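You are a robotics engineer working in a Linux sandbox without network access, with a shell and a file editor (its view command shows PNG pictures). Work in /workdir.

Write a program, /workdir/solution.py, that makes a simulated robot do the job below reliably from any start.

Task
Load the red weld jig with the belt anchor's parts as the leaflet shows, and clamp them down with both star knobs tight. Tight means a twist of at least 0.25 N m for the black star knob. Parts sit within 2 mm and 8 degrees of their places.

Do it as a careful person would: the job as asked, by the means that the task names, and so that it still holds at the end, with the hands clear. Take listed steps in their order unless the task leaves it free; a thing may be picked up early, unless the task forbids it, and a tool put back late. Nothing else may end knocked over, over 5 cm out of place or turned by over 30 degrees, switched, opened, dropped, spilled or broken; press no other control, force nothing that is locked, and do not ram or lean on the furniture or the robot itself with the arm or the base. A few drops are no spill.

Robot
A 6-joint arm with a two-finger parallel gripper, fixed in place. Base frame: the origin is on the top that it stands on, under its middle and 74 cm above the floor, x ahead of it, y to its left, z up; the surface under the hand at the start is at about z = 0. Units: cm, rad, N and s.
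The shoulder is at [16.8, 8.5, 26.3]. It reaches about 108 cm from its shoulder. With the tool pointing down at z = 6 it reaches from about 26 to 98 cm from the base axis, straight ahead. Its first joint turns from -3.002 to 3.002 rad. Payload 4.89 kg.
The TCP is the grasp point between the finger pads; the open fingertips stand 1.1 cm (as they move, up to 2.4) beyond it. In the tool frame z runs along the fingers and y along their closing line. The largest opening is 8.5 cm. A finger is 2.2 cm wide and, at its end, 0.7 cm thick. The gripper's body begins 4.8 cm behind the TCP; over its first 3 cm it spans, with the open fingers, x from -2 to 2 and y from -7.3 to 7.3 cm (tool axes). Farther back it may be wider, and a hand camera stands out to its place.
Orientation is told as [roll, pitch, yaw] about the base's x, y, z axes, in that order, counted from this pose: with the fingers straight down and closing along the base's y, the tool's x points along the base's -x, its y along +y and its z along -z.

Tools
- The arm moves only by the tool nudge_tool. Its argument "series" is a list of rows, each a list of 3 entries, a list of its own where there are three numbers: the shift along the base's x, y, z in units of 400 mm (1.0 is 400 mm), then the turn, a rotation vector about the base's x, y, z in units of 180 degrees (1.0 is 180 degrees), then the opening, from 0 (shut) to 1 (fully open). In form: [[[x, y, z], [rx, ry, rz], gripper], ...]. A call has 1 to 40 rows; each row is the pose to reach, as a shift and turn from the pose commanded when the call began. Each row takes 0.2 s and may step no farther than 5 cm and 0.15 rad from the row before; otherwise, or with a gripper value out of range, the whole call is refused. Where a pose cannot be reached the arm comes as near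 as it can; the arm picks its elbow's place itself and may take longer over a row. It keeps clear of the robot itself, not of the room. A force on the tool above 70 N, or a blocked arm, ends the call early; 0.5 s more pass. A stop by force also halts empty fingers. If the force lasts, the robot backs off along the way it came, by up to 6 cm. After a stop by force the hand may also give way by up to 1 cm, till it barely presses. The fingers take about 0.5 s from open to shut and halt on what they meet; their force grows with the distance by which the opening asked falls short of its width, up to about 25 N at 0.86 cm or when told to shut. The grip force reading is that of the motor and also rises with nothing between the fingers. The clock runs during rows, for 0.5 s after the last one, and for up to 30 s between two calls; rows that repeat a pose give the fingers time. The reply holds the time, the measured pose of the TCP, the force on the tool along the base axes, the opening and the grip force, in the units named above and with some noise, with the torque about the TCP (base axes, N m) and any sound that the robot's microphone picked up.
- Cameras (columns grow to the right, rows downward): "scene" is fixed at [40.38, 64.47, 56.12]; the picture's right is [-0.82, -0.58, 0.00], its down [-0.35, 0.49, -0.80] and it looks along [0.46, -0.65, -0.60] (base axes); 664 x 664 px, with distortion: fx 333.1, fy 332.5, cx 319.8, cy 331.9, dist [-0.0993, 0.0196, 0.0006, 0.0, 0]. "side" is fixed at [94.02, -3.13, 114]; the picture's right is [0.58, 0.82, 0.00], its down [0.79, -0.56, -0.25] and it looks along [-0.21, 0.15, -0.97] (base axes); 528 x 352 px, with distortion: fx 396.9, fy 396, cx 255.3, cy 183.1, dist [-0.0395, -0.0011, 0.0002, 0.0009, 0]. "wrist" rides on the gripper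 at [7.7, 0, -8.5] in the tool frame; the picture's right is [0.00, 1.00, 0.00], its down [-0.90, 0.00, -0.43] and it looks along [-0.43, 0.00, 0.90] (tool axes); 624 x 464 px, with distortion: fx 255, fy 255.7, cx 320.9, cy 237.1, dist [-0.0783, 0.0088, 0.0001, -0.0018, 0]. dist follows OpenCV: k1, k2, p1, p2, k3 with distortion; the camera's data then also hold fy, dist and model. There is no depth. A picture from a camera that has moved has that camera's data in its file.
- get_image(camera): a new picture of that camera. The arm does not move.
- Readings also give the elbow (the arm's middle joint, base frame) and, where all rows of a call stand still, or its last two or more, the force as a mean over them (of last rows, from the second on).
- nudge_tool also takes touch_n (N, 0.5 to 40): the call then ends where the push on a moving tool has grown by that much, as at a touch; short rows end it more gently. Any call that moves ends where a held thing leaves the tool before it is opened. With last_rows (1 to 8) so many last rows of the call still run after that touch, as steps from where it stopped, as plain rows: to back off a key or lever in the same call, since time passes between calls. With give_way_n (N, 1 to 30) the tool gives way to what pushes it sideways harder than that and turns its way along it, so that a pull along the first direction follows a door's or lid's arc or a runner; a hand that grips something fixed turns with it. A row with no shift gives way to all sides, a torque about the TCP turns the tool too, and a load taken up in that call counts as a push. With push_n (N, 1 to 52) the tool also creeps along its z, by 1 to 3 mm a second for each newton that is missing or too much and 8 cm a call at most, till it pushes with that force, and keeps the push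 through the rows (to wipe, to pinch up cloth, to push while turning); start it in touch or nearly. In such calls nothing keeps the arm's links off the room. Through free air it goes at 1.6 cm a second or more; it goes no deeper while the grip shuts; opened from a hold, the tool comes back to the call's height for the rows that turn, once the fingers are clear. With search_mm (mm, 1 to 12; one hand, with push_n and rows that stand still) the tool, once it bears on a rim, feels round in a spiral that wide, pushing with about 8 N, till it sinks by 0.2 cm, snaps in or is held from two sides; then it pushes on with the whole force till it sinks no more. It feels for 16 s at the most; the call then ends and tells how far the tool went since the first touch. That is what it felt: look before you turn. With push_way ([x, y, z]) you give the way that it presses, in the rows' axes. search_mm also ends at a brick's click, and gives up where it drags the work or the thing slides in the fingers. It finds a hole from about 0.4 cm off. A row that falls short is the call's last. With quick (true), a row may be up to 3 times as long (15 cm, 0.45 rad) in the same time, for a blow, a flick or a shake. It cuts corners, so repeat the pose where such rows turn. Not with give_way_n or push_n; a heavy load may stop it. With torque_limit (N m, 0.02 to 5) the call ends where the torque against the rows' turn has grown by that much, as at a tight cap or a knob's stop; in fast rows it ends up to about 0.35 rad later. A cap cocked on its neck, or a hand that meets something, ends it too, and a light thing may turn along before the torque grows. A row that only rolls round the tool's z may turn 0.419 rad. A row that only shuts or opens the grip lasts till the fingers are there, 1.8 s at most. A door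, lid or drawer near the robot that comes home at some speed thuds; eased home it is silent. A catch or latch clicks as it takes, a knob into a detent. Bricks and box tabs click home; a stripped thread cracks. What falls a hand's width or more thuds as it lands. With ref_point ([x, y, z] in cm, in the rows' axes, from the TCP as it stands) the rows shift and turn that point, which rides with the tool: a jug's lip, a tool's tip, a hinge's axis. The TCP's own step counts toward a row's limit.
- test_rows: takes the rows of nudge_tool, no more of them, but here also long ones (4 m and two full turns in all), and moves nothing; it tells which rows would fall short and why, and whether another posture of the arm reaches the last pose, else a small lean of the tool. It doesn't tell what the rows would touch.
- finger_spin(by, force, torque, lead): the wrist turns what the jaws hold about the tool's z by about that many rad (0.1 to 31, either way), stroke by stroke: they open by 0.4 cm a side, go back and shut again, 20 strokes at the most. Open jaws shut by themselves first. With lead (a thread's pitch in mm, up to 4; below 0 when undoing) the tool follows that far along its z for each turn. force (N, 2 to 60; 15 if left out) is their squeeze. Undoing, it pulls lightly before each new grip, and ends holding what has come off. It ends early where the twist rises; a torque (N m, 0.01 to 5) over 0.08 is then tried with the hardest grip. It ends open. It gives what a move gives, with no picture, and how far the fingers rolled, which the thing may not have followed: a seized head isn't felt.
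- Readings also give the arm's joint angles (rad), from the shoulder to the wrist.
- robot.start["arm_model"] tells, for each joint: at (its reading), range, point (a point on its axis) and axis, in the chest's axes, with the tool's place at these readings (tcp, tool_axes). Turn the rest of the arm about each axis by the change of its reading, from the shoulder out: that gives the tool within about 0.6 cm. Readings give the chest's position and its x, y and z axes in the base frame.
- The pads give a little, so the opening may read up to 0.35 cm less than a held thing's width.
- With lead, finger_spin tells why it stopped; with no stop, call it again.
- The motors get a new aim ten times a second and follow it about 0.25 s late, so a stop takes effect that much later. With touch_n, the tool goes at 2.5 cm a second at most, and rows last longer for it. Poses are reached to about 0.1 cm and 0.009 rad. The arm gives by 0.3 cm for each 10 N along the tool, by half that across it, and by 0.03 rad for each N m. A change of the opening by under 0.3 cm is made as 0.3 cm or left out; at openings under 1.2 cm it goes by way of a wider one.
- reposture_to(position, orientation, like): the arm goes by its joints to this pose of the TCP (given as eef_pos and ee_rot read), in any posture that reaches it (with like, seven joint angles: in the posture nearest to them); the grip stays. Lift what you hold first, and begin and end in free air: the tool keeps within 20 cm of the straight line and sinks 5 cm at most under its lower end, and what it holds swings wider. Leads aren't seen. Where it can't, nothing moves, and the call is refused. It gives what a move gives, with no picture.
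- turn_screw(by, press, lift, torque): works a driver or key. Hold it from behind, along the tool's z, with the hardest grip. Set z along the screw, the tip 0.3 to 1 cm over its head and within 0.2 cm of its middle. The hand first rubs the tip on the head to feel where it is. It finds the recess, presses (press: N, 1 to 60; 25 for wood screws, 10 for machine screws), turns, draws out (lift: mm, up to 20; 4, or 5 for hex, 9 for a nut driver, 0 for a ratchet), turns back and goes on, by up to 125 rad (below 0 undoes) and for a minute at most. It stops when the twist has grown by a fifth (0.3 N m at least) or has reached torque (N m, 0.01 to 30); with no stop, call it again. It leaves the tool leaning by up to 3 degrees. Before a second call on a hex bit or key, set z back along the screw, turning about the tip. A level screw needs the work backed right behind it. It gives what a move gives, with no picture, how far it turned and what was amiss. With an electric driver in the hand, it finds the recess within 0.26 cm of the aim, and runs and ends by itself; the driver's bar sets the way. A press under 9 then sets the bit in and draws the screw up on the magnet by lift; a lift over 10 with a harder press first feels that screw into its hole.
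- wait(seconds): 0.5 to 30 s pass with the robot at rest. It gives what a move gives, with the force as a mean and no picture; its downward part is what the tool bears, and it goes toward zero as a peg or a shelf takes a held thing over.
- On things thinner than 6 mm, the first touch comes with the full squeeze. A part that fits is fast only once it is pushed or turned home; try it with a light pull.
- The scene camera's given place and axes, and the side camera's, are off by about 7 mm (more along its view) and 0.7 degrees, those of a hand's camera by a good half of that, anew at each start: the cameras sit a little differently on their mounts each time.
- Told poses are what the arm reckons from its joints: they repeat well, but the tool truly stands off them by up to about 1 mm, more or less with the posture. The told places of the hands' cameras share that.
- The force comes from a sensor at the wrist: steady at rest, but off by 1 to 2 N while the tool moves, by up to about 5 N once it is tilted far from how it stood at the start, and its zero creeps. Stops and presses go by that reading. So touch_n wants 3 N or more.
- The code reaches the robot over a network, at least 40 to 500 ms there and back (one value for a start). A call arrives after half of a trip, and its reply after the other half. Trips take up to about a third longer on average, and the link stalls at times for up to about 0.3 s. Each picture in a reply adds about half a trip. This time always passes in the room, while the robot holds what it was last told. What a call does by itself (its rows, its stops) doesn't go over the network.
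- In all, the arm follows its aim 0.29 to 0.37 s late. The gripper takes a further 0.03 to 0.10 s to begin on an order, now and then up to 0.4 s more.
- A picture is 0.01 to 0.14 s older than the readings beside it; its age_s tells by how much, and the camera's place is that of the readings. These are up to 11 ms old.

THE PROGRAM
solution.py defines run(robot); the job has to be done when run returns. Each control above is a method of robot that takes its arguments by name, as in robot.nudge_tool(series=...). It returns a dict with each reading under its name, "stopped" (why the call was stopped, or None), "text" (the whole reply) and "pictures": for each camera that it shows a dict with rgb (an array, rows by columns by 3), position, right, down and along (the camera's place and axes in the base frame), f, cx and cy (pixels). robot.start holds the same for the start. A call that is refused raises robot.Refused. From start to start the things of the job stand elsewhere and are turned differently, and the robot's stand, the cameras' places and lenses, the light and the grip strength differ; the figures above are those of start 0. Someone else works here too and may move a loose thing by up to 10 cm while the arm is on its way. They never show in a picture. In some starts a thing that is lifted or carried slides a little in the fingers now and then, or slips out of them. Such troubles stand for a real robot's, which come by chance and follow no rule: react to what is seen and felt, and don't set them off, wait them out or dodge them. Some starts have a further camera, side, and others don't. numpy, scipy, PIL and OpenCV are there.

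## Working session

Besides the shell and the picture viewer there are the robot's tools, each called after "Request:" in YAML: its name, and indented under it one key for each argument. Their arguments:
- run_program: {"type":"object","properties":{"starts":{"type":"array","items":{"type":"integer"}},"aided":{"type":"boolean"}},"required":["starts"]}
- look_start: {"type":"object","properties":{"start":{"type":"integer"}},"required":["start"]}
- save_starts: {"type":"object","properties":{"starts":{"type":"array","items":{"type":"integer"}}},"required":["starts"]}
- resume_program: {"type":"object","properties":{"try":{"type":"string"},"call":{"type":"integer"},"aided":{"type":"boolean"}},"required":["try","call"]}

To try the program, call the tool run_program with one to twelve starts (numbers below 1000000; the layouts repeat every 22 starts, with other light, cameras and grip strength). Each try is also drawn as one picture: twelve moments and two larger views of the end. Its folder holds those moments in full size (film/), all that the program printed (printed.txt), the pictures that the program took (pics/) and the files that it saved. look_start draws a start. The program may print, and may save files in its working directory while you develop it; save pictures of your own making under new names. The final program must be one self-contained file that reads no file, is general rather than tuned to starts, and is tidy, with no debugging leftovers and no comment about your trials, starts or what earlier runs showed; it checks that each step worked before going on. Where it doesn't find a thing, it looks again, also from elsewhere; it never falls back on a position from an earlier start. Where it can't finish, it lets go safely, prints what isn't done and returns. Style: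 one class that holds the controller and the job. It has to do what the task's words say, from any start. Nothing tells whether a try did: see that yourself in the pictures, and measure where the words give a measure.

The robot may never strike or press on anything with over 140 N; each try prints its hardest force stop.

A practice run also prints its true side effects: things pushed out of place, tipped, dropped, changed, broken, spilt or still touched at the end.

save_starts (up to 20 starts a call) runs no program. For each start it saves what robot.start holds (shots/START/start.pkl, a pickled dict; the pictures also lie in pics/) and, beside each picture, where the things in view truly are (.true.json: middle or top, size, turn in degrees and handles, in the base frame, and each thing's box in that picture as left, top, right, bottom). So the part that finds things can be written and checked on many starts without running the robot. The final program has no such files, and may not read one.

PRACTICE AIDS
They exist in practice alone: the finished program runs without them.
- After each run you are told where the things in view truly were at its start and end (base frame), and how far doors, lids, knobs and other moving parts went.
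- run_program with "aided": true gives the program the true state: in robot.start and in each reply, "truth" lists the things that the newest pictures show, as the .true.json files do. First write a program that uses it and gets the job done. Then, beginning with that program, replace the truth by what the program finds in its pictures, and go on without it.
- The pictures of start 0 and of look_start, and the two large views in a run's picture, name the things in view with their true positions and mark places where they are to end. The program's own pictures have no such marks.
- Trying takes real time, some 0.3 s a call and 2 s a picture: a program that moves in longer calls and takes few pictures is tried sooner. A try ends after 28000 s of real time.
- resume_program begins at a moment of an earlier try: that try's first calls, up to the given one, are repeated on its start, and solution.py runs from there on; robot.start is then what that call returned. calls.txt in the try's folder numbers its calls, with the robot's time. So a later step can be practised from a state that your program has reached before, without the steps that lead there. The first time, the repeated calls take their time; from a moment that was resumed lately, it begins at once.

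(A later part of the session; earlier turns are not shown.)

```bash
cd /workdir/dev; wc -l src/*.py; cat src/00_head.py src/10_geometry.py src/20_models.py
```

```text
    13 src/00_head.py
   151 src/10_geometry.py
   181 src/20_models.py
    89 src/30_arm.py
   204 src/40_vision.py
   267 src/45_detect.py
   101 src/47_fallen.py
   410 src/50_plan.py
   549 src/60_job.py
   114 src/90_debug.py
  2079 total
"""Loads the red weld jig with the belt anchor's parts and clamps them down with the star knobs."""
from contextlib import suppress
from functools import lru_cache
from itertools import compress, islice, product
from types import SimpleNamespace as Record

import cv2
import numpy as np
from numpy.linalg import inv, norm
from scipy.spatial.distance import cdist
from scipy.spatial.transform import Rotation

UP = np.array([0.0, 0.0, 1.0])
# ----------------------------------------------------------------------------------------------
# Poses and solids (cm, rad; a pose is a 4 x 4 matrix)
# ----------------------------------------------------------------------------------------------

def pose(x=0.0, y=0.0, z=0.0, yaw=0.0):
    c, s = np.cos(yaw), np.sin(yaw)
    return np.array([[c, -s, 0, x], [s, c, 0, y], [0, 0, 1, z], [0, 0, 0, 1.0]])


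def twist(vector):
    """The pose with shift vector[:3] and rotation vector vector[3:]."""
    frame = np.eye(4)
    frame[:3, :3] = cv2.Rodrigues(np.array(vector[3:], float))[0]
    frame[:3, 3] = vector[:3]
    return frame


def tilt(about_x=0.0, about_y=0.0):
    return twist([0, 0, 0, about_x, 0, 0]) @ twist([0, 0, 0, 0, about_y, 0])


def rotation_vector(frame):
    return Rotation.from_matrix(frame[:3, :3]).as_rotvec()


def apply(frame, points):
    return np.asarray(points, float) @ frame[:3, :3].T + frame[:3, 3]


def shifted(frame, shift):
    return pose(*shift) @ frame


def moved(frame, vector, pivot):
    """The pose turned about a pivot by vector[3:] and shifted by vector[:3]."""
    return shifted(twist(vector) @ shifted(frame, -pivot), pivot)


def yaw_of(frame):
    return np.arctan2(frame[1, 0], frame[0, 0])


def separation(one, other):
    """How far two poses are apart, a tenth of a radian counting as a centimetre."""
    return norm((one - other)[:3, 3]) + 7.1 * norm((one - other)[:3, :3])


def unit(vectors):
    return vectors / np.maximum(np.linalg.norm(vectors, axis=-1, keepdims=True), 1e-9)


def loft(first, second):
    """The convex solid between two like polygons: its corners, faces and edges."""
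    n = len(first)
    corners = np.array([*first, *second], float)
    faces = [[i, (i + 1) % n, (i + 1) % n + n, i + n] for i in range(n)]
    faces += [list(range(n)), list(range(n, 2 * n))]
    planes = []
    for face in faces:
        ring = corners[face]
        normal = unit(np.cross(ring, np.roll(ring, -1, 0)).sum(0))
        normal *= np.sign(normal @ (ring.mean(0) - corners.mean(0)))
        planes.append([*normal, -normal @ ring.mean(0)])
    edges = []
    for i in range(n):
        j = (i + 1) % n
        edges += [(i, j, i, n), (i + n, j + n, i, n + 1), (j, j + n, i, j)]
    return Record(corners=corners, faces=faces, planes=np.array(planes), edges=edges)


def prism(outline, z0, z1):
    return loft([(x, y, z0) for x, y in outline], [(x, y, z1) for x, y in outline])


def bar(profile, x0, x1):
    return loft([(x0, y, z) for y, z in profile], [(x1, y, z) for y, z in profile])


def box(x0, x1, y0, y1, z0, z1):
    return prism([(x0, y0), (x1, y0), (x1, y1), (x0, y1)], z0, z1)


def rod(x, y, radius, z0, z1, top_radius=None, sides=16):
    angles = np.arange(sides) * 2 * np.pi / sides
    return loft(*[[(x + r * np.cos(a), y + r * np.sin(a), z) for a in angles]
                  for r, z in ((radius, z0), (top_radius or radius, z1))])


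def stack_planes(solids):
    """The solids' planes as one array; short lists are filled up by repeating."""
    most = max(len(solid.planes) for solid in solids)
    return np.array([np.resize(solid.planes, (most, 4)) for solid in solids])


def distance(planes, points):
    """Signed distance (a lower bound) of each point from the nearest of the solids."""
    flat = planes.reshape(-1, 4)
    side = points @ flat[:, :3].T + flat[:, 3]
    return side.reshape(len(points), *planes.shape[:2]).max(2).min(1)


def hidden(planes, points, eye):
    """Which of the points one of the solids hides from the eye."""
    flat = planes.reshape(-1, 4).astype(np.float32)
    size = (len(points), *planes.shape[:2])
    start = (points.astype(np.float32) @ flat[:, :3].T + flat[:, 3]).reshape(size)
    end = (flat[:, :3] @ eye + flat[:, 3]).astype(np.float32).reshape(size[1:])
    with np.errstate(divide="ignore", invalid="ignore"):
        crossing = start / (start - end)
    enter = np.where(start > 0, np.where(end > 0, 2, crossing), 0).max(2)
    leave = np.where((start <= 0) & (end > 0), crossing, 1).min(2)
    return (enter < leave).any(1)


def shape(solids, holes=(), step=0.3):
    """A rigid body of solids with upright holes (x, y, radius, z0, z1), sampled along its edges."""
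    planes = stack_planes(solids)
    rows = []
    for solid in solids:
        for i, j, left, right in solid.edges:
            a, b = solid.corners[i], solid.corners[j]
            count = int(np.linalg.norm(b - a) / step + 0.63)
            rows += [(a + (b - a) * (k + 0.5) / count, unit(b - a), solid.planes[left, :3],
                      solid.planes[right, :3]) for k in range(count)]
    points, _, one, two = np.array(rows).transpose(1, 0, 2)
    bend = (one * two).sum(1, keepdims=True)
    over_one, over_two = unit(one * bend - two), unit(two * bend - one)
    buried = [distance(planes, points + 0.02 * way) < 0
              for way in (one + over_one, two + over_two, one + two)]
    seam = np.where(buried[2], buried[0] & buried[1], buried[0] | buried[1])
    rows = [row for row, drop in zip(rows, seam) if not drop]
    lifts = [unit(row[2] + row[3]) for row in rows]
    concave = (buried[2] & ~seam)[~seam]
    for k in np.nonzero(concave)[0]:
        point, tangent, one, two = rows[k]
        if distance(planes, (point + 0.02 * (one - two))[None])[0] < 0:
            one, two = two, one
        rows[k], lifts[k] = (point, tangent, one, one + 1e-3 * two), unit(one - two)
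    sharp = [c or row[2] @ row[3] < 0.9 for row, c in zip(rows, concave)]
    edge_count = len(rows)
    for x, y, radius, z0, z1 in holes:
        for angle in np.arange(14) * np.pi / 7:
            out = np.array([np.cos(angle), np.sin(angle), 0])
            for z, up in ((z1, UP), (z0, -UP)):
                rows.append((np.array([x, y, z]) + radius * out, np.cross(UP, out), up, -out))
                lifts.append(up)
                sharp.append(True)
    points, tangents, one, two = np.array(rows).transpose(1, 0, 2)
    return Record(solids=solids, holes=holes, planes=planes, points=points, tangents=tangents,
                  one=one, two=two, lifted=points + 0.03 * np.array(lifts), sharp=np.array(sharp),
                  rims=np.arange(len(rows)) >= edge_count, corners=np.vstack([solid.corners for solid in solids]))
# ----------------------------------------------------------------------------------------------
# The jig, the parts and the leaflet's plan (the jig's x runs along the channel, y to the back)
# ----------------------------------------------------------------------------------------------

SHEET = 0.25
BORE = 0.5
SIDES = (-1, 1)


def pin(x, y, z0, z1, radius=0.45):
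    return [rod(x, y, radius, z0, z1 - 0.65), rod(x, y, radius, z1 - 0.65, z1, 0.16)]


def jig_shape():
    solids = [box(-15, 15, -10, 8.8, 0, 1.6), box(-4.4, 4.4, -2, 2, 1.6, 3),
              box(-4.8, 4.8, -9.1, -6.9, 1.6, 1.63)]
    for s in SIDES:
        solids += [box(s * 5.2, s * 8.8, 3.2, 7, 1.6, 3), box(s * 8.3, s * 10.5, -9.1, -7.1, 1.6, 5.8),
                   *pin(s * 2.6, 0, 3, 9), *pin(s * 7.6, 0, 1.6, 4.7), *pin(s * 11.2, 0, 1.6, 5.05),
                   *pin(s * 7, 5.4, 3, 5.05), rod(s * 9.4, -5.5, 0.39, 1.6, 8.15),
                   rod(s * 9.4, -8, 0.28, 5.8, 7.2),
                   rod(s * 13.6, -8.6, 0.61, 1.6, 1.75), rod(s * 13.6, 7.4, 0.61, 1.6, 1.75)]
    return shape(solids, step=0.5)


def channel_shape(length, width, height, holes):
    x, y = length / 2, width / 2
    walls = [box(-x, x, s * y, s * (y - SHEET), SHEET, height) for s in SIDES]
    return shape([box(-x, x, -y, y, 0, SHEET), *walls],
                 [(s * at, 0, BORE, 0, SHEET) for at in holes for s in SIDES])


def angle_shape(width, back, front):
    x = width / 2
    return shape([box(-x, x, back, front, 0, SHEET), box(-x, x, back, back + SHEET, SHEET, 4.04)],
                 [(0, 0, BORE, 0, SHEET)])


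def knob_shape():
    lobe = [(0, 0, 0), (1.26, -0.73, 0), (2.03, -0.19, 0), (2.03, 0.19, 0), (1.26, 0.73, 0)]
    lobes = [prism(apply(pose(yaw=k * np.pi / 3), lobe)[:, :2], 1.3, 2.5) for k in range(6)]
    return shape([rod(0, 0, 0.9, 0, 1.3), *lobes])


JIG = jig_shape()
BENCH = box(-70, 70, -24.5, 50.5, -0.01, 0)
LEAFLET = shape([bar([(0, 0.25), (15.15, 26.5), (15.4, 26.35), (0.25, 0.1)], -21, 21)], step=1)
EASEL = shape([bar([(-0.2, 0), (15.1, 26.5), (15.5, 26.5), (19.3, 0)], -21, 21)], step=1)
TOP_EDGE = pose(0, 15.27, 26.42) @ tilt(-np.pi / 6)
STAND = shape([box(-21, 15.1, -21.5, 13, 6.8, 10.3), rod(0, 0, 14, 0, 6.8), rod(6, 0, 7.7, 10.3, 34)], step=1)
SHAPES = {
    "block": shape([box(-3.1, 3.1, -2.2, 2.2, 0, 1.4)], [(s * 1.8, 0, 0.47, 0, 1.4) for s in SIDES]),
    "channel": channel_shape(26, 5.6, 2.78, (2.6, 7.6, 11.2)),
    "bracket": angle_shape(4.36, -2.55, 1.78),
    "doubler": channel_shape(10, 5, 4.25, (2.6,)),
    "bulkhead": angle_shape(4.86, -1.4, 1.385),
    "tube": shape([rod(0, 0, 1, 0, 4)], [(0, 0, 0.46, 0, 4)]),
    "nut": shape([box(-0.93, 0.93, -0.93, 0.93, 0, 0.9)], [(0, 0, 0.47, 0, 0.9)], step=0.2),
    "plate": channel_shape(10, 5, 1.45, (2.6,)),
    "strap": shape([bar([(-3.5, 0), (3.6, 0), (3.6, 0.55), (1.7, 1.38), (-3.5, 1.38)], -1.1, 1.1)],
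                   [(0, 0, 0.43, 0, 1.38), (0, -2.5, 0.32, 0, 1.38)]),
    "knob": knob_shape(),
}
TUBE_TOP = shape([rod(0, 0, 1, 3.9, 4)])
COLOURS = {"block": "copper", "bracket": "yellow", "strap": "yellow", "channel": "steel",
           "doubler": "steel", "plate": "steel", "tube": "steel", "bulkhead": "black", "nut": "black",
           "knob": "black"}
REPEATS = {"block": 2, "channel": 2, "doubler": 2, "plate": 2, "nut": 4, "knob": 6, "tube": 24,
           "bracket": 1, "bulkhead": 1, "strap": 1}
PEGBOARD = shape([box(-100, 100, 50.7, 56, 0, 53)], step=2.5)
POLE = shape([rod(-14, -14.5, 8, 10.3, 120, sides=8)], step=3)

# The leaflet's steps in their order: each part with its place in the jig.
PLAN = [
    *[("block", pose(s * 9.4, 0, 1.6)) for s in SIDES],
    ("channel", pose(0, 0, 3)),
    *[("bracket", pose(s * 7, 5.4, 3)) for s in SIDES],
    ("doubler", pose(0, 0, 3.25)),
    *[("bulkhead", pose(s * 7.6, 0, 3.25, -s * np.pi / 2)) for s in SIDES],
    *[("tube", pose(s * 2.6, 0, 3.5)) for s in SIDES],
    *[("nut", pose(s * x, y, 3.25)) for x, y in ((11.2, 0), (7, 5.4)) for s in SIDES],
    ("plate", pose(0, 0, 7.5)),
    *[("strap", pose(s * 9.4, -5.5, 5.8)) for s in SIDES],
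    *[("knob", pose(s * 9.4, -5.5, 7.2)) for s in SIDES],
]
# Heights in the jig at which a part on its way down meets a pin's tip or an edge.
ENTRIES = {"block": (5.05, 4.7), "channel": (9, 5.05), "bracket": (5.8, 5.05), "doubler": (9, 5.8),
           "bulkhead": (5.8, 4.7), "tube": (9,), "nut": (5.05,), "plate": (9,), "strap": (8.15, 7.2),
           "knob": (8.15,)}


def pinch(line, middle, width, depths=(2.2,), slides=(), skew=0.0, cost=0.0):
    """Two faces to hold a part by: their normal, the point between them and their distance.

    depths (below the part's top) and slides (along the faces) tell where the pads may go; skew is
    how far askew the fingers may close and still turn the part square to them.
    """
    return Record(line=np.array(line, float), middle=np.array(middle, float), width=width, depths=depths,
                  slides=(0, *slides), skew=skew, cost=cost)


def heading(yaw):
    return np.array([np.cos(yaw), np.sin(yaw), 0])


def channel_pinches(width, height, depths, slides):
    walls = [pinch(Y, (0, s * (width - SHEET) / 2, height / 2), SHEET, (min(height - 0.5, 2.2),), slides, 1.0, 1.0)
             for s in SIDES]
    return [pinch(Y, (0, 0, height / 2), width, depths, slides, 0.6), *walls, pinch(Z, (0, 0, height / 2), height)]


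def angle_pinches(width, back, front, depths):
    return [pinch(Y, (0, back + SHEET / 2, 2), SHEET, depths, (1.3,), 1.0),
            pinch(Z, (0, (back + front) / 2, SHEET / 2), SHEET, skew=1.0),
            pinch(X, (0, back + 0.3, 0.3), width, (1.5, 3.0), cost=3.0)]


X, Y, Z = np.eye(3)
PINCHES = {
    "block": [pinch(Y, (0, 0, 0.7), 4.4, (1.15,), (1, 2), 0.6), pinch(X, (0, 0, 0.7), 6.2, (1.15,), (1,), 0.6, 0.2),
              pinch(Z, (0, 0, 0.7), 1.4, skew=1.0)],
    "channel": channel_pinches(5.6, 2.78, (2.0, 1.0), ()),
    "bracket": angle_pinches(4.4, -2.55, 1.8, (1.0, 2.2)),
    "doubler": channel_pinches(5.0, 4.25, (1.4, 2.5), (2, 3.6)),
    "bulkhead": angle_pinches(4.9, -1.4, 1.4, (2.0, 1.2)),
    "tube": [pinch(heading(k * np.pi / 12), (0, 0, 2), 2.0, (1.9,)) for k in range(12)],
    "nut": [pinch(line, (0, 0, 0.45), 1.86, (0.7,), (0.5,), 0.8) for line in (X, Y)],
    "plate": channel_pinches(5.0, 1.45, (1.15,), (2, 3.6)),
    "strap": [pinch(X, (0, -0.4, 0.7), 2.2, (1.1,), (1.2, 2.2), 1.0), pinch(Y, (0, 0.05, 0.5), 7.1, (1.2,), (), 0.2, 1.5),
              pinch(Z, (0, -0.8, 0.69), 1.38, skew=1.0)],
    "knob": [*[pinch(heading((k + 0.5) * np.pi / 3), (0, 0, 1.9), 3.7, (1.5,), (), 0.6) for k in range(3)],
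             *[pinch(heading(k * np.pi / 3), (0, 0, 1.9), 4.06, (1.5,), cost=4.0) for k in range(3)]],
}
# How a toppled part can lie: its own direction that points down, and the turns it takes to right it.
TOPPLES = {
    "block": [(X, 1), (Y, 1)],
    "tube": [(X, 1)],
    "nut": [(X, 1)],
    "strap": [(X, 1), (-X, 1), (-Y, 1), (Z, 2)],
    "bracket": [(X, 1), (-X, 1), (-Y, 2), (unit(3.75 * Y + 4.1 * Z), 3)],
    "bulkhead": [(X, 1), (-X, 1), (-Y, 2), (unit(3.75 * Y + 2.55 * Z), 3)],
    "knob": [(unit(1.3 * Y - 0.95 * Z), 1), (Y, 1), (Z, 2)],
    **{kind: [(X, 1), (Y, 2), (Z, 2)] for kind in ("channel", "doubler", "plate")},
}
REVERSIBLE = ("block", "tube", "nut")


def grounded(kind, place):
    """The part's pose, turned as given, with its middle over the origin and its lowest point at z = 0."""
    corners = apply(place, SHAPES[kind].corners)
    return shifted(place, -np.array([*(corners.min(0) + corners.max(0))[:2] / 2, corners[:, 2].min()]))


def lying(kind, down):
    """The pose in which the part rests with this direction of its own pointing down."""
    axis = np.cross(down, -UP) if abs(down[2]) < 0.99 else X
    return grounded(kind, twist([0, 0, 0, *unit(axis) * np.arccos(-down[2])]))


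@lru_cache(maxsize=None)
def rests(kind):
    """Every way the part can lie, as (its direction that points down, turns from upright)."""
    yaws = np.arange(REPEATS[kind]) * 2 * np.pi / REPEATS[kind]
    return [(-Z, 0), *[(Z, 0)] * (kind in REVERSIBLE),
            *[(apply(pose(yaw=yaw), down), count) for down, count in TOPPLES[kind] for yaw in yaws]]


def turns_to_right(kind, place):
    return max(rests(kind), key=lambda rest: -rest[0] @ place[2, :3])[1]


def levelled(kind, place, down):
    """The part's pose on the bench after the least turn that makes this direction of its own point down."""
    axis = np.cross(place[:3, :3] @ down, -UP)
    return grounded(kind, twist([0, 0, 0, *unit(axis) * np.arcsin(min(norm(axis), 1))]) @ place)


def is_perched(kind, place):
    """Whether the part lies on something other than the bare bench."""
    level = max(-down @ place[2, :3] for down, _ in rests(kind))
    return level < 0.99 or apply(place, SHAPES[kind].corners)[:, 2].min() > 0.6
```

```bash
cd /workdir/dev; cat src/50_plan.py
```

```text
# ----------------------------------------------------------------------------------------------
# Planning moves and grips
# ----------------------------------------------------------------------------------------------

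LEANS = sorted({s * lean for lean in (0, 0.15, 0.3, 0.42, 0.54, 0.66, 0.78, 0.9, 1.02) for s in SIDES})
DETOUR = 2.0
STAND_OFF = 9.0
HOVER = 11.0
LEEWAY = 2.4
EDGE_RISE = 5.0


def obstacle(body, place):
    """A body at its place, ready for distance tests."""
    points = apply(place, np.vstack([body.points, body.corners]))
    return Record(points=points, planes=body.planes @ inv(place), low=points.min(0), high=points.max(0))


def clearance(one, others, enough):
    """The distance of one obstacle from the others, or enough if it is more."""
    least = enough
    for other in others:
        if (other.low - enough < one.high).all() and (one.low - enough < other.high).all():
            for a, b in ((one, other), (other, one)):
                near = a.points[((a.points > b.low - enough) & (a.points < b.high + enough)).all(1)]
                if len(near):
                    least = min(least, distance(b.planes, near).min())
    return least


def hand_at(tool, gap):
    return obstacle(hand_shape(round(gap, 1)), tool)


def ball_distance(thing, centres):
    """The distance of each point from a convex obstacle."""
    planes = thing.planes[0]
    sides = centres @ planes[:, :3].T + planes[:, 3]
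    lengths = sides.max(1)
    beside = (distance(thing.planes, centres - lengths[:, None] * planes[sides.argmax(1), :3]) > 0.01) & (lengths < 10)
    lengths[beside] = cdist(centres[beside], thing.points).min(1, initial=np.inf)
    return lengths


def leeway(tool, room, things=()):
    """The arm's distance from the furniture at this pose; zero if it cannot go there."""
    joints = joints_for(tool)
    if joints is None or any(separation(tool, other) < 2.5 for other in room.shunned):
        return 0.0
    centres, radii = arm_spheres(joints)
    hand = apply(tool, hand_shape(FULL_GAP).corners)
    heights = centres[:, 2] - radii
    low = np.nonzero(heights[:38] < 12)[0]
    if (heights.min() < 3.5 or (distance(room.stand.planes, centres[16:]) - np.minimum(radii[16:], 4.2)).min() < 4.3
            or (cdist(hand, centres[:28]) - radii[:28]).min() < 4.3
            or (len(low) and any((cdist(thing.points, centres[low]) - radii[low]).min() < 2 for thing in (room.fixed[-1], *things)))):
        return 0.0
    return min((ball_distance(thing, centres) - radii).min() for thing in room.furniture)


def is_free(tool, gap, room, things, held=None, margin=1.2):
    """Whether arm, hand and held part keep the margin from everything at this pose."""
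    if leeway(tool, room, things) < LEEWAY + margin:
        return False
    movers = [hand_at(tool, gap)] + ([obstacle(SHAPES[held.kind], tool @ held.hold)] if held else [])
    margin = max(margin, 0.3)
    return all(mover.low[2] > margin and clearance(mover, room.fixed + things, margin) >= margin
               for mover in movers)


def straight(start, goal, step=3.0):
    """Poses along a straight line; the last is the goal."""
    turn, shift = rotation_vector(goal @ inv(start)), (goal - start)[:3, 3]
    count = int(max(norm(shift) / step, norm(turn) / 0.1)) + 1
    return [moved(start, np.array([*shift, *turn]) * share, start[:3, 3]) for share in np.arange(1, count + 1) / count]


def swing(start, goal):
    """Poses along an even motion of all joints; the last is the goal."""
    first, last = joints_for(start, False), joints_for(goal, False)
    fine = [arm_chain(joints)[3] for joints in np.linspace(first, last, 17)]
    count = int(16 * max(max(norm((a - b)[:3, 3]) / 4.2, norm(rotation_vector(a @ inv(b))) / 0.135)
                         for a, b in zip(fine, fine[1:]))) + 1
    return [arm_chain(joints)[3] for joints in np.linspace(first, last, count + 1)[1:-1]] + [goal]


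def beeline(start, goal):
    """Poses that turn as in a swing, but keep the TCP on a straight line."""
    path = swing(start, goal)
    points = np.linspace(start[:3, 3], goal[:3, 3], len(path) + 1)[1:]
    return [shifted(tool, point - tool[:3, 3]) for tool, point in zip(path, points)]


def raised(tool, height, outward=0.0):
    out = unit(tool[:3, 3] * [1, 1, 0] - SHOULDER * [1, 1, 0])
    return shifted(tool, UP * max(height - tool[2, 3], 0) + outward * out)


def straight_wrist(tool):
    """The tool's pose with the arm as it is, but without the wrist's sideways bend."""
    joints = joints_for(tool, False)
    return arm_chain([*joints[:4], np.pi / 2, joints[5]])[3]


def way_up(start, room):
    """Poses that rise above all things and draw the arm away from furniture that it stands near."""
    path = [start]
    while path[-1][2, 3] < 48:
        steps = [shifted(path[-1], [*aside, 1.5]) for aside in sorted(product((0, -1.5, 1.5), repeat=2), key=norm)]
        path.append(max(steps, key=lambda tool: min(leeway(tool, room) or -np.inf, LEEWAY + 3)))
    return path


def ways(start, goal, loaded):
    """Ways between two poses, each with the margin it has to keep; a load first stays low and over the bench."""
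    for height, margin in product((0, 14, 17, 20) if loaded else (), (2.0, 1.2)):
        first, last = raised(start, height), raised(goal, height)
        yield [*straight(start, first), *beeline(first, last), *straight(last, goal)], margin
    sidesteps = sorted([*product((0, 8, -8), repeat=2), (-16, -16)], key=norm)
    for margin, height, (leave, arrive), bent in product((2.0, 1.2, 0.1), (0, 17, 24, 32, 42), sidesteps, (True, False)):
        first, last = raised(start, height, leave), raised(goal, height, arrive)
        if joints_for(last) is None or (height and joints_for(first) is None) or (height < 24 and not bent):
            continue
        stops = [first, last] if bent else [first, straight_wrist(first), straight_wrist(last), last]
        yield [*straight(start, first), *(tool for leg in zip(stops, stops[1:]) for tool in swing(*leg)),
               *straight(last, goal)], margin


def route(start, goal, gap, room, things, held):
    """A free way between two poses, or None."""
    def at_an_end(tool):
        return min(separation(tool, start), separation(tool, goal)) < 1.5

    return next((path for path, margin in ways(start, goal, bool(held))
                 if all(at_an_end(tool) or is_free(tool, gap, room, things, held, margin) for tool in path)), None)


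@lru_cache(maxsize=None)
def leaning_pad(width, depth, lean):
    """The tool's pose that centres the pads' lowest depth over the origin, their lowest edge at z = 0."""
    tool = tilt(0, lean) @ POINT_DOWN
    x, back = np.meshgrid(np.linspace(-1.1, 1.1, 23), np.linspace(0, 3, 31))
    pad = apply(tool, np.column_stack([x.ravel(), 0 * x.ravel(), fingertip(width) - back.ravel()]))
    lowest = pad[:, 2].min()
    return shifted(tool, [-pad[pad[:, 2] < lowest + depth, 0].mean(), 0, -lowest])


def grips(kind, place):
    """The ways to take a part where it lies, the likeliest first."""
    top = apply(place, SHAPES[kind].corners)[:, 2].max()
    upright = place[2, 2] > 0.9
    options = []
    for faces in PINCHES[kind]:
        if abs(place[2, :3] @ faces.line) > 0.1:
            continue
        depths = faces.depths if upright else sorted({min(depth, top - 0.2) for depth in (0.8, 1.1, 1.5, 2.2)})[::-1]
        slides = {s * slide for slide in (faces.slides if upright else (0, 0.5, 1, 1.6, 2.5)) for s in SIDES}
        skews = [skew for skew in np.arange(-5, 6) * 0.2 if abs(skew) < faces.skew + 0.01]
        for (rank, depth), slide, lean, skew in product(enumerate(depths), sorted(slides), LEANS, skews):
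            cost = faces.cost + 0.1 * rank + 0.3 * bool(slide) + 0.2 * abs(slide) + 2 * abs(lean) + 0.3 * bool(lean)
            options.append((cost + DETOUR * bool(skew) + 1.5 * abs(skew), faces, depth, slide, lean, skew))
    for cost, faces, depth, slide, lean, skew in sorted(options, key=lambda option: option[0]):
        line = place[:3, :3] @ faces.line
        middle = apply(place, faces.middle) + slide * np.cross(UP, line)
        for flip in (0, np.pi):
            frame = pose(*middle[:2], max(top - depth, 0.2), np.arctan2(-line[0], line[1]) + flip)
            hold, squared = (inv(frame @ pose(yaw=yaw) @ leaning_pad(faces.width, depth, lean)) @ place
                             for yaw in (skew, 0))
            yield Record(kind=kind, hold=hold, squared=squared, width=faces.width, skew=skew, cost=cost)


def contact_area(grip):
    """How much of the less covered pad lies on the part."""
    x, back = np.meshgrid(np.linspace(-1.05, 1.05, 15), np.linspace(0.07, 3, 21))
    pads = [np.column_stack([x.ravel(), np.full(x.size, s * (grip.width / 2 - 0.1)), fingertip(grip.width) - back.ravel()])
            for s in SIDES]
    return 0.022 * min((distance(SHAPES[grip.kind].planes, apply(inv(grip.squared), pad)) < 0).sum() for pad in pads)


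def way_down(grip, place):
    """How the tool stands as it sets the part down at the origin, if toppled then nearer to upright."""
    left = turns_to_right(grip.kind, place)
    best = Record(tool=grounded(grip.kind, place) @ inv(grip.squared), cost=30.0 * (left > 0), rights=False)
    area = contact_area(grip) if left else 1
    down, line = -place[2, :3], grip.squared[1, :3]
    for goal, count in rests(grip.kind):
        angle = np.arccos(np.clip(goal @ down, -1, 1))
        if count < left and abs(goal @ line) < 0.1 and angle < 2.45 and area > 0.25:
            turned = place @ twist([0, 0, 0, *unit(np.cross(goal, down)) * min(angle, 1.7)])
            tool = grounded(grip.kind, turned) @ inv(grip.squared)
            corners = apply(tool, hand_shape(round(grip.width, 1)).corners)
            fall = max(0.15 - corners[:, 2].min(), 0.7 - corners[32:, 2].min(), 0)
            lean = np.arccos(np.clip(-tool[2, 2], -1, 1))
            cost = 3 * count + 6 * fall + 2 * lean + 3 * max(lean - 0.8, 0) + 1.5 / area
            if fall < 1.2 and lean < 0.96 and cost < best.cost:
                best = Record(tool=shifted(tool, UP * fall), cost=cost, rights=True)
    return best if area > 0.25 else None


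def way_out(grip, part, room, things):
    """How the hand best comes to a loose part and leaves with it: opening, direction, cost."""
    tool = part.place @ inv(grip.hold)
    spare = leeway(tool, room, things)
    if spare < LEEWAY:
        return None
    near, body, perched = room.fixed + things, SHAPES[part.kind], is_perched(part.kind, part.place)
    itself = obstacle(body, part.place)
    shut = clearance(hand_at(tool, grip.width), near, 0.8)
    span = grip.width / np.cos(grip.skew) + 2.2 * np.tan(abs(grip.skew))
    if part.kind in ("nut", "knob"):
        span = min(span, 2 * norm(body.corners[:, :2], axis=1).max())
    for play, margin in ((1.8, 0.15), (1.3, 0.15), (0.9, 0.15), *[(0.6, -0.03)] * int(perched)):
        gap = min(span + play, FULL_GAP)
        hand = hand_at(tool, gap)
        if min(shut, hand.low[2] + 0.05, clearance(hand, near, 0.2), clearance(hand, [itself], 0.3) - 0.1) < margin:
            continue
        for way in (UP,) if perched else (-tool[:3, 2], UP):
            if not is_free(shifted(tool, way * STAND_OFF), gap, room, things):
                continue
            steps = [way * length for length in (0, 1, 2, 3, 4.5, 6.5)]
            hands = min(clearance(hand_at(shifted(tool, step), gap), near, 0.8) for step in steps)
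            load = min(clearance(obstacle(body, shifted(part.place, step)), near, 0.3) for step in steps)
            if hands >= margin and load >= clearance(itself, near, 0.3) - (0.4 if perched else 0.02):
                return Record(gap=gap, way=way, cost=1.8 - play + 2 * (0.8 - min(shut, hands)) + 2 * max(4.5 - spare, 0))
    return None


def way_in(grip, target, room, things):
    """How the held part best goes to its place in the jig: its pose there, the opening to let go with, cost."""
    repeats = REPEATS[grip.kind]
    places = [target @ pose(yaw=2 * np.pi * k / repeats) for k in range(repeats)]
    tools = [place @ inv(grip.hold) for place in places]
    if grip.skew or (grip.kind == "knob" and tools[0][2, 2] > -0.99):
        return None
    best = None
    for place, tool in sorted(zip(places, tools), key=lambda each: abs(joints_for(each[1], False)[5])):
        turn = 0.05 * abs(joints_for(tool, False)[5])
        if (best and turn >= best.cost) or any(
                leeway(shifted(tool, UP * rise), room, things) < LEEWAY + 1.0 for rise in (0, HOVER - place[2, 3])):
            continue
        for play in (1.2, 0.7):
            gap, spare = min(grip.width + play, FULL_GAP), 0.5
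            for rise, opening in ((0, gap), (0, grip.width), (1, gap), (2.5, gap), (4.5, gap)):
                if spare > 0.12:
                    spare = clearance(hand_at(shifted(tool, UP * rise), opening), room.fixed + things, spare)
            cost = 0.5 * (1.2 - play) + 2 * (0.5 - spare) + turn
            if spare > 0.12 and (best is None or cost < best.cost):
                best = Record(place=place, gap=gap, cost=cost)
    return best


def free_grip(part, tool, itself, near):
    """The grip with the hand about at this pose, centred on what lies between the pads, and its merit."""
    grid = np.mgrid[-1.35:1.4:0.45, -4.2:4.2:0.1, -0.2:2.7:0.2].reshape(3, -1).T
    inside = grid[distance(itself.planes, apply(tool, grid)) < 0]
    if len(inside) < 10:
        return Record(merit=-np.inf)
    low, high = inside[:, 1].min() - 0.05, inside[:, 1].max() + 0.05
    width, tool = min(high - low, FULL_GAP - 0.6), tool @ pose(0, (low + high) / 2)
    tool = tool @ pose(z=2.3 - fingertip(width))
    bite = min(2.3 - inside[(abs(inside[:, 1] - side) < 0.2) & (abs(inside[:, 0]) < 1), 2].min(initial=3) for side in (low, high))
    askew = min(np.arccos(min(abs(part.place[:3, :3] @ faces.line @ tool[:3, 1]), 1)) for faces in PINCHES[part.kind])
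    hands = [hand_at(shifted(tool, UP * rise), width + 0.6) for rise in (0, 2)]
    spare = min(hands[0].low[2], clearance(hand_at(tool, width), near, 0.4),
                *(min(clearance(hand, near, 0.4), 1.5 * clearance(hand, [itself], 0.4)) for hand in hands))
    lever = norm((tool @ pose(z=fingertip(width)))[:2, 3] - apply(part.place, sketch(part.kind).middle)[:2])
    merit = min(spare, bite - 0.2, 0.7 - askew) + 0.08 * min(bite, 1.5) - 0.2 * askew - 0.15 * tool[2, 2] - 0.02 * lever
    hold = inv(tool) @ part.place
    return Record(kind=part.kind, hold=hold, squared=hold, width=width, skew=0.01, cost=-merit, merit=merit)


def fishing_grip(part, room, things):
    """A grip, however shallow or askew, that gets a part off the things that it has fallen on, or None."""
    lines, chance = sketch(part.kind), np.random.default_rng(len(room.shunned))
    itself, middle = obstacle(SHAPES[part.kind], part.place), apply(part.place, lines.middle)
    near = [thing for thing in room.fixed + things if cdist(thing.points, [middle]).min() < 15]

    def rated(x):
        tool = pose(*middle + x[:3], x[3]) @ tilt(*np.clip(x[4:], -0.7, 0.7)) @ POINT_DOWN
        return (free_grip(part, tool, itself, near) if leeway(tool, room) > LEEWAY else Record(merit=-np.inf)), x

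    swarm = [*map(rated, chance.normal([0, 0, 2, 0, 0, 0], [0.15 * lines.size] * 3 + [3, 0.3, 0.3], (900, 6)))]
    for step in np.geomspace(0.25, 0.05, 9):
        swarm += [rated(x) for _, parent in sorted(swarm, key=lambda each: -each[0].merit)[:20]
                  for x in chance.normal(parent, step * np.array([1, 1, 1, 0.7, 0.5, 0.5]), (7, 6))]
    for grip, _ in sorted(swarm, key=lambda each: -each[0].merit)[:300:3]:
        grip.lift = grip.merit > 0.1 and way_out(grip, part, room, things)
        if grip.lift:
            grip.direct, grip.down = False, Record(tool=grounded(part.kind, part.place) @ inv(grip.hold))
            return grip
    return None


def choose_grip(part, target, room, things):
    """The best grip for a part; one that cannot go straight into the jig costs a detour."""
    if is_perched(part.kind, part.place):
        return fishing_grip(part, room, things)
    best, left, downs = None, turns_to_right(part.kind, part.place), {}
    for grip in grips(part.kind, part.place):
        if best and grip.cost + 3 * left >= best.cost - 0.2:
            break
        if grip.squared.tobytes() not in downs:
            downs[grip.squared.tobytes()] = way_down(grip, part.place)
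        grip.down = downs[grip.squared.tobytes()]
        if not grip.down or (best and grip.cost + grip.down.cost >= best.cost):
            continue
        grip.lift = way_out(grip, part, room, things)
        if grip.lift:
            entry = None if left or target is None else way_in(grip, target, room, things)
            grip.direct = entry is not None
            grip.cost += grip.lift.cost + (entry.cost if entry else DETOUR * (not grip.skew) + grip.down.cost)
            if best is None or grip.cost < best.cost:
                best = grip
    return best


def make_room(jig=None, leaflet=None):
    """The things that stay where they are, as far as they are known."""
    stand, furniture = obstacle(STAND, np.eye(4)), [obstacle(POLE, np.eye(4))]
    furniture += [obstacle(body, place) for body, place in ((PEGBOARD, jig), (EASEL, leaflet)) if place is not None]
    return Record(stand=stand, furniture=furniture, shunned=[],
                  fixed=[stand, *furniture] + ([] if jig is None else [obstacle(JIG, jig)]))


def descent(kind, place):
    """The part's poses in the jig's frame from above down to its seat, in short steps where it may touch."""
    steps, height, seat = [], HOVER, place[2, 3] - 0.12
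    while height > seat:
        aside = 0.12 if kind == "bracket" and height > 5.5 else 0.0
        steps.append(shifted(place, [0, aside, height - place[2, 3]]))
        wary = height < seat + 0.7 or any(-0.6 < height - entry < 0.65 for entry in ENTRIES[kind])
        height -= 0.15 if wary else 0.45
    return [*steps, shifted(place, -0.12 * UP)]


def parking_spots(grip, origin, jig, room, things):
    """Tool poses that set the held part down on a free spot in easy reach, the best first."""
    body, near = SHAPES[grip.kind], room.fixed + things
    corners = apply(grip.down.tool @ grip.hold, body.corners) * [1, 1, 0]
    middle = (corners.min(0) + corners.max(0)) / 2
    size = norm(corners - middle, axis=1).max()
    grid = np.array([(x, y, 0) for x in range(-46, 47, 2) for y in range(-16, 15, 2)])
    spots = apply(jig, grid)
    spare = cdist(spots[:, :2], np.vstack([thing.points[::3, :2] for thing in near])).min(1)
    radius = norm(spots[:, :2] - SHOULDER[:2], axis=1)
    costs = (0.5 * np.maximum(6 + size - spare, 0) + 0.1 * np.maximum(abs(radius - 58) - 18, 0)
             + 0.1 * np.maximum(-8 - grid[:, 1], 0) + 0.02 * norm((spots - origin)[:, :2], axis=1))
    gap = min(grip.lift.gap + 1, FULL_GAP)
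    for k in np.argsort(costs):
        if spare[k] > min(size, 3.5) + 1.0 and 32 < radius[k] < 86:
            for turn in (0, 0.5, -0.5, 1.0, -1.0, 1.6, -1.6, 2.3, -2.3, 3.1):
                tool = pose(*spots[k], turn) @ shifted(grip.down.tool, -middle)
                if (clearance(obstacle(body, tool @ grip.hold), near, 1.0) >= 1.0 and leeway(tool, room, things) > LEEWAY + 2.0
                        and is_free(shifted(tool, UP * STAND_OFF), FULL_GAP, room, things)
                        and all(clearance(hand_at(shifted(tool, UP * rise), gap), near, 1.0) >= 1.0 for rise in (0, 3, 6))):
                    yield tool


def settled(kind, place):
    """The pose in which a part that is let go like this comes to rest on the bench."""
    down, count = max(rests(kind), key=lambda rest: -rest[0] @ place[2, :3])
    level, middle = levelled(kind, place, down), apply(place, SHAPES[kind].corners).mean(0)
    return pose(*middle[:2]) @ grounded(kind, level if count else pose(yaw=yaw_of(level)))


def choose_parking(grip, origin, target, jig, room, things):
    """The tool's pose that sets the held part down where the next grip gets it on, at worst where it lay."""
    spots = list(islice(parking_spots(grip, origin, jig, room, things), 10))
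    for tool in spots:
        place = settled(grip.kind, tool @ grip.hold)
        again = choose_grip(Record(kind=grip.kind, place=place), target, room, things)
        if again and (again.direct or again.down.rights or target is None):
            return tool
    return spots[0] if spots else grip.source @ inv(grip.hold)


def swept(start, goal, things):
    """For each thing, whether the leaflet would come too near it on its way from one place to another."""
    easels = [obstacle(EASEL, place) for place in (start, *straight(start, goal))]
    gaps = [[clearance(easel, [thing], 1.5) for easel in easels] for thing in things]
    return [min(each) < each[0] - 0.1 for each in gaps]


def leaflet_places(leaflet, jig, tools, things):
    """Places for the leaflet that leave room for the first of these tool poses, the best first."""
    hands, fixed, rated = [hand_at(tool, FULL_GAP) for tool in tools], make_room(jig).fixed, []
    for *shift, yaw in product(range(-32, 33, 4), (0, 3, 6, 9), (0, 0.2, -0.2, 0.4, -0.4)):
        place = shifted(leaflet, jig[:3, :2] @ shift) @ pose(yaw=yaw)
        room, easel = make_room(jig, place), obstacle(EASEL, place)
        spares = (min(leeway(tool, room) - LEEWAY, clearance(hand, [easel], 4.0)) for tool, hand in zip(tools, hands))
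        if abs((inv(jig) @ place)[0, 3]) < 45 and (spare := next(spares)) > 1.0 and not any(swept(leaflet, place, fixed)):
            crowding = np.maximum(3.5 - np.array([spare, *spares]), 0).sum()
            rated.append((crowding + 0.08 * separation(place, leaflet) + 4 * sum(swept(leaflet, place, things)), place))
    return [place for _, place in sorted(rated, key=lambda each: each[0])]


def plan_carry(start, goal, jig, margin):
    """The tool's poses that take the leaflet by its top edge from one place to another, or None."""
    places, bare = [start, *straight(start, goal, 0.7)], make_room(jig)
    rooms = [(place, make_room(jig, place)) for place in (start, goal, *places[5::5])]
    board, options = [obstacle(LEAFLET, np.eye(4))], []
    for along, lean, flip in product(range(-12, 13, 4), LEANS, (0, np.pi)):
        hold = TOP_EDGE @ pose(along, 0, -2, flip) @ leaning_pad(0.3, 2, lean)
        if (all(is_free(shifted(place @ hold, UP * EDGE_RISE), FULL_GAP, room, [], None, margin) for place, room in rooms[:2])
                and clearance(hand_at(hold, 0.3), board, 0.1) > -0.05
                and all(is_free(place @ hold, FULL_GAP, bare, [], None, margin) for place, _ in rooms)):
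            spare = min(leeway(place @ hold, room) for place, room in rooms)
            if spare > LEEWAY + margin:
                options.append((0.1 * abs(along) + abs(lean) + 3 * max(3.5 - spare, 0), hold))
    return [place @ min(options, key=lambda option: option[0])[1] for place in places] if options else None
```

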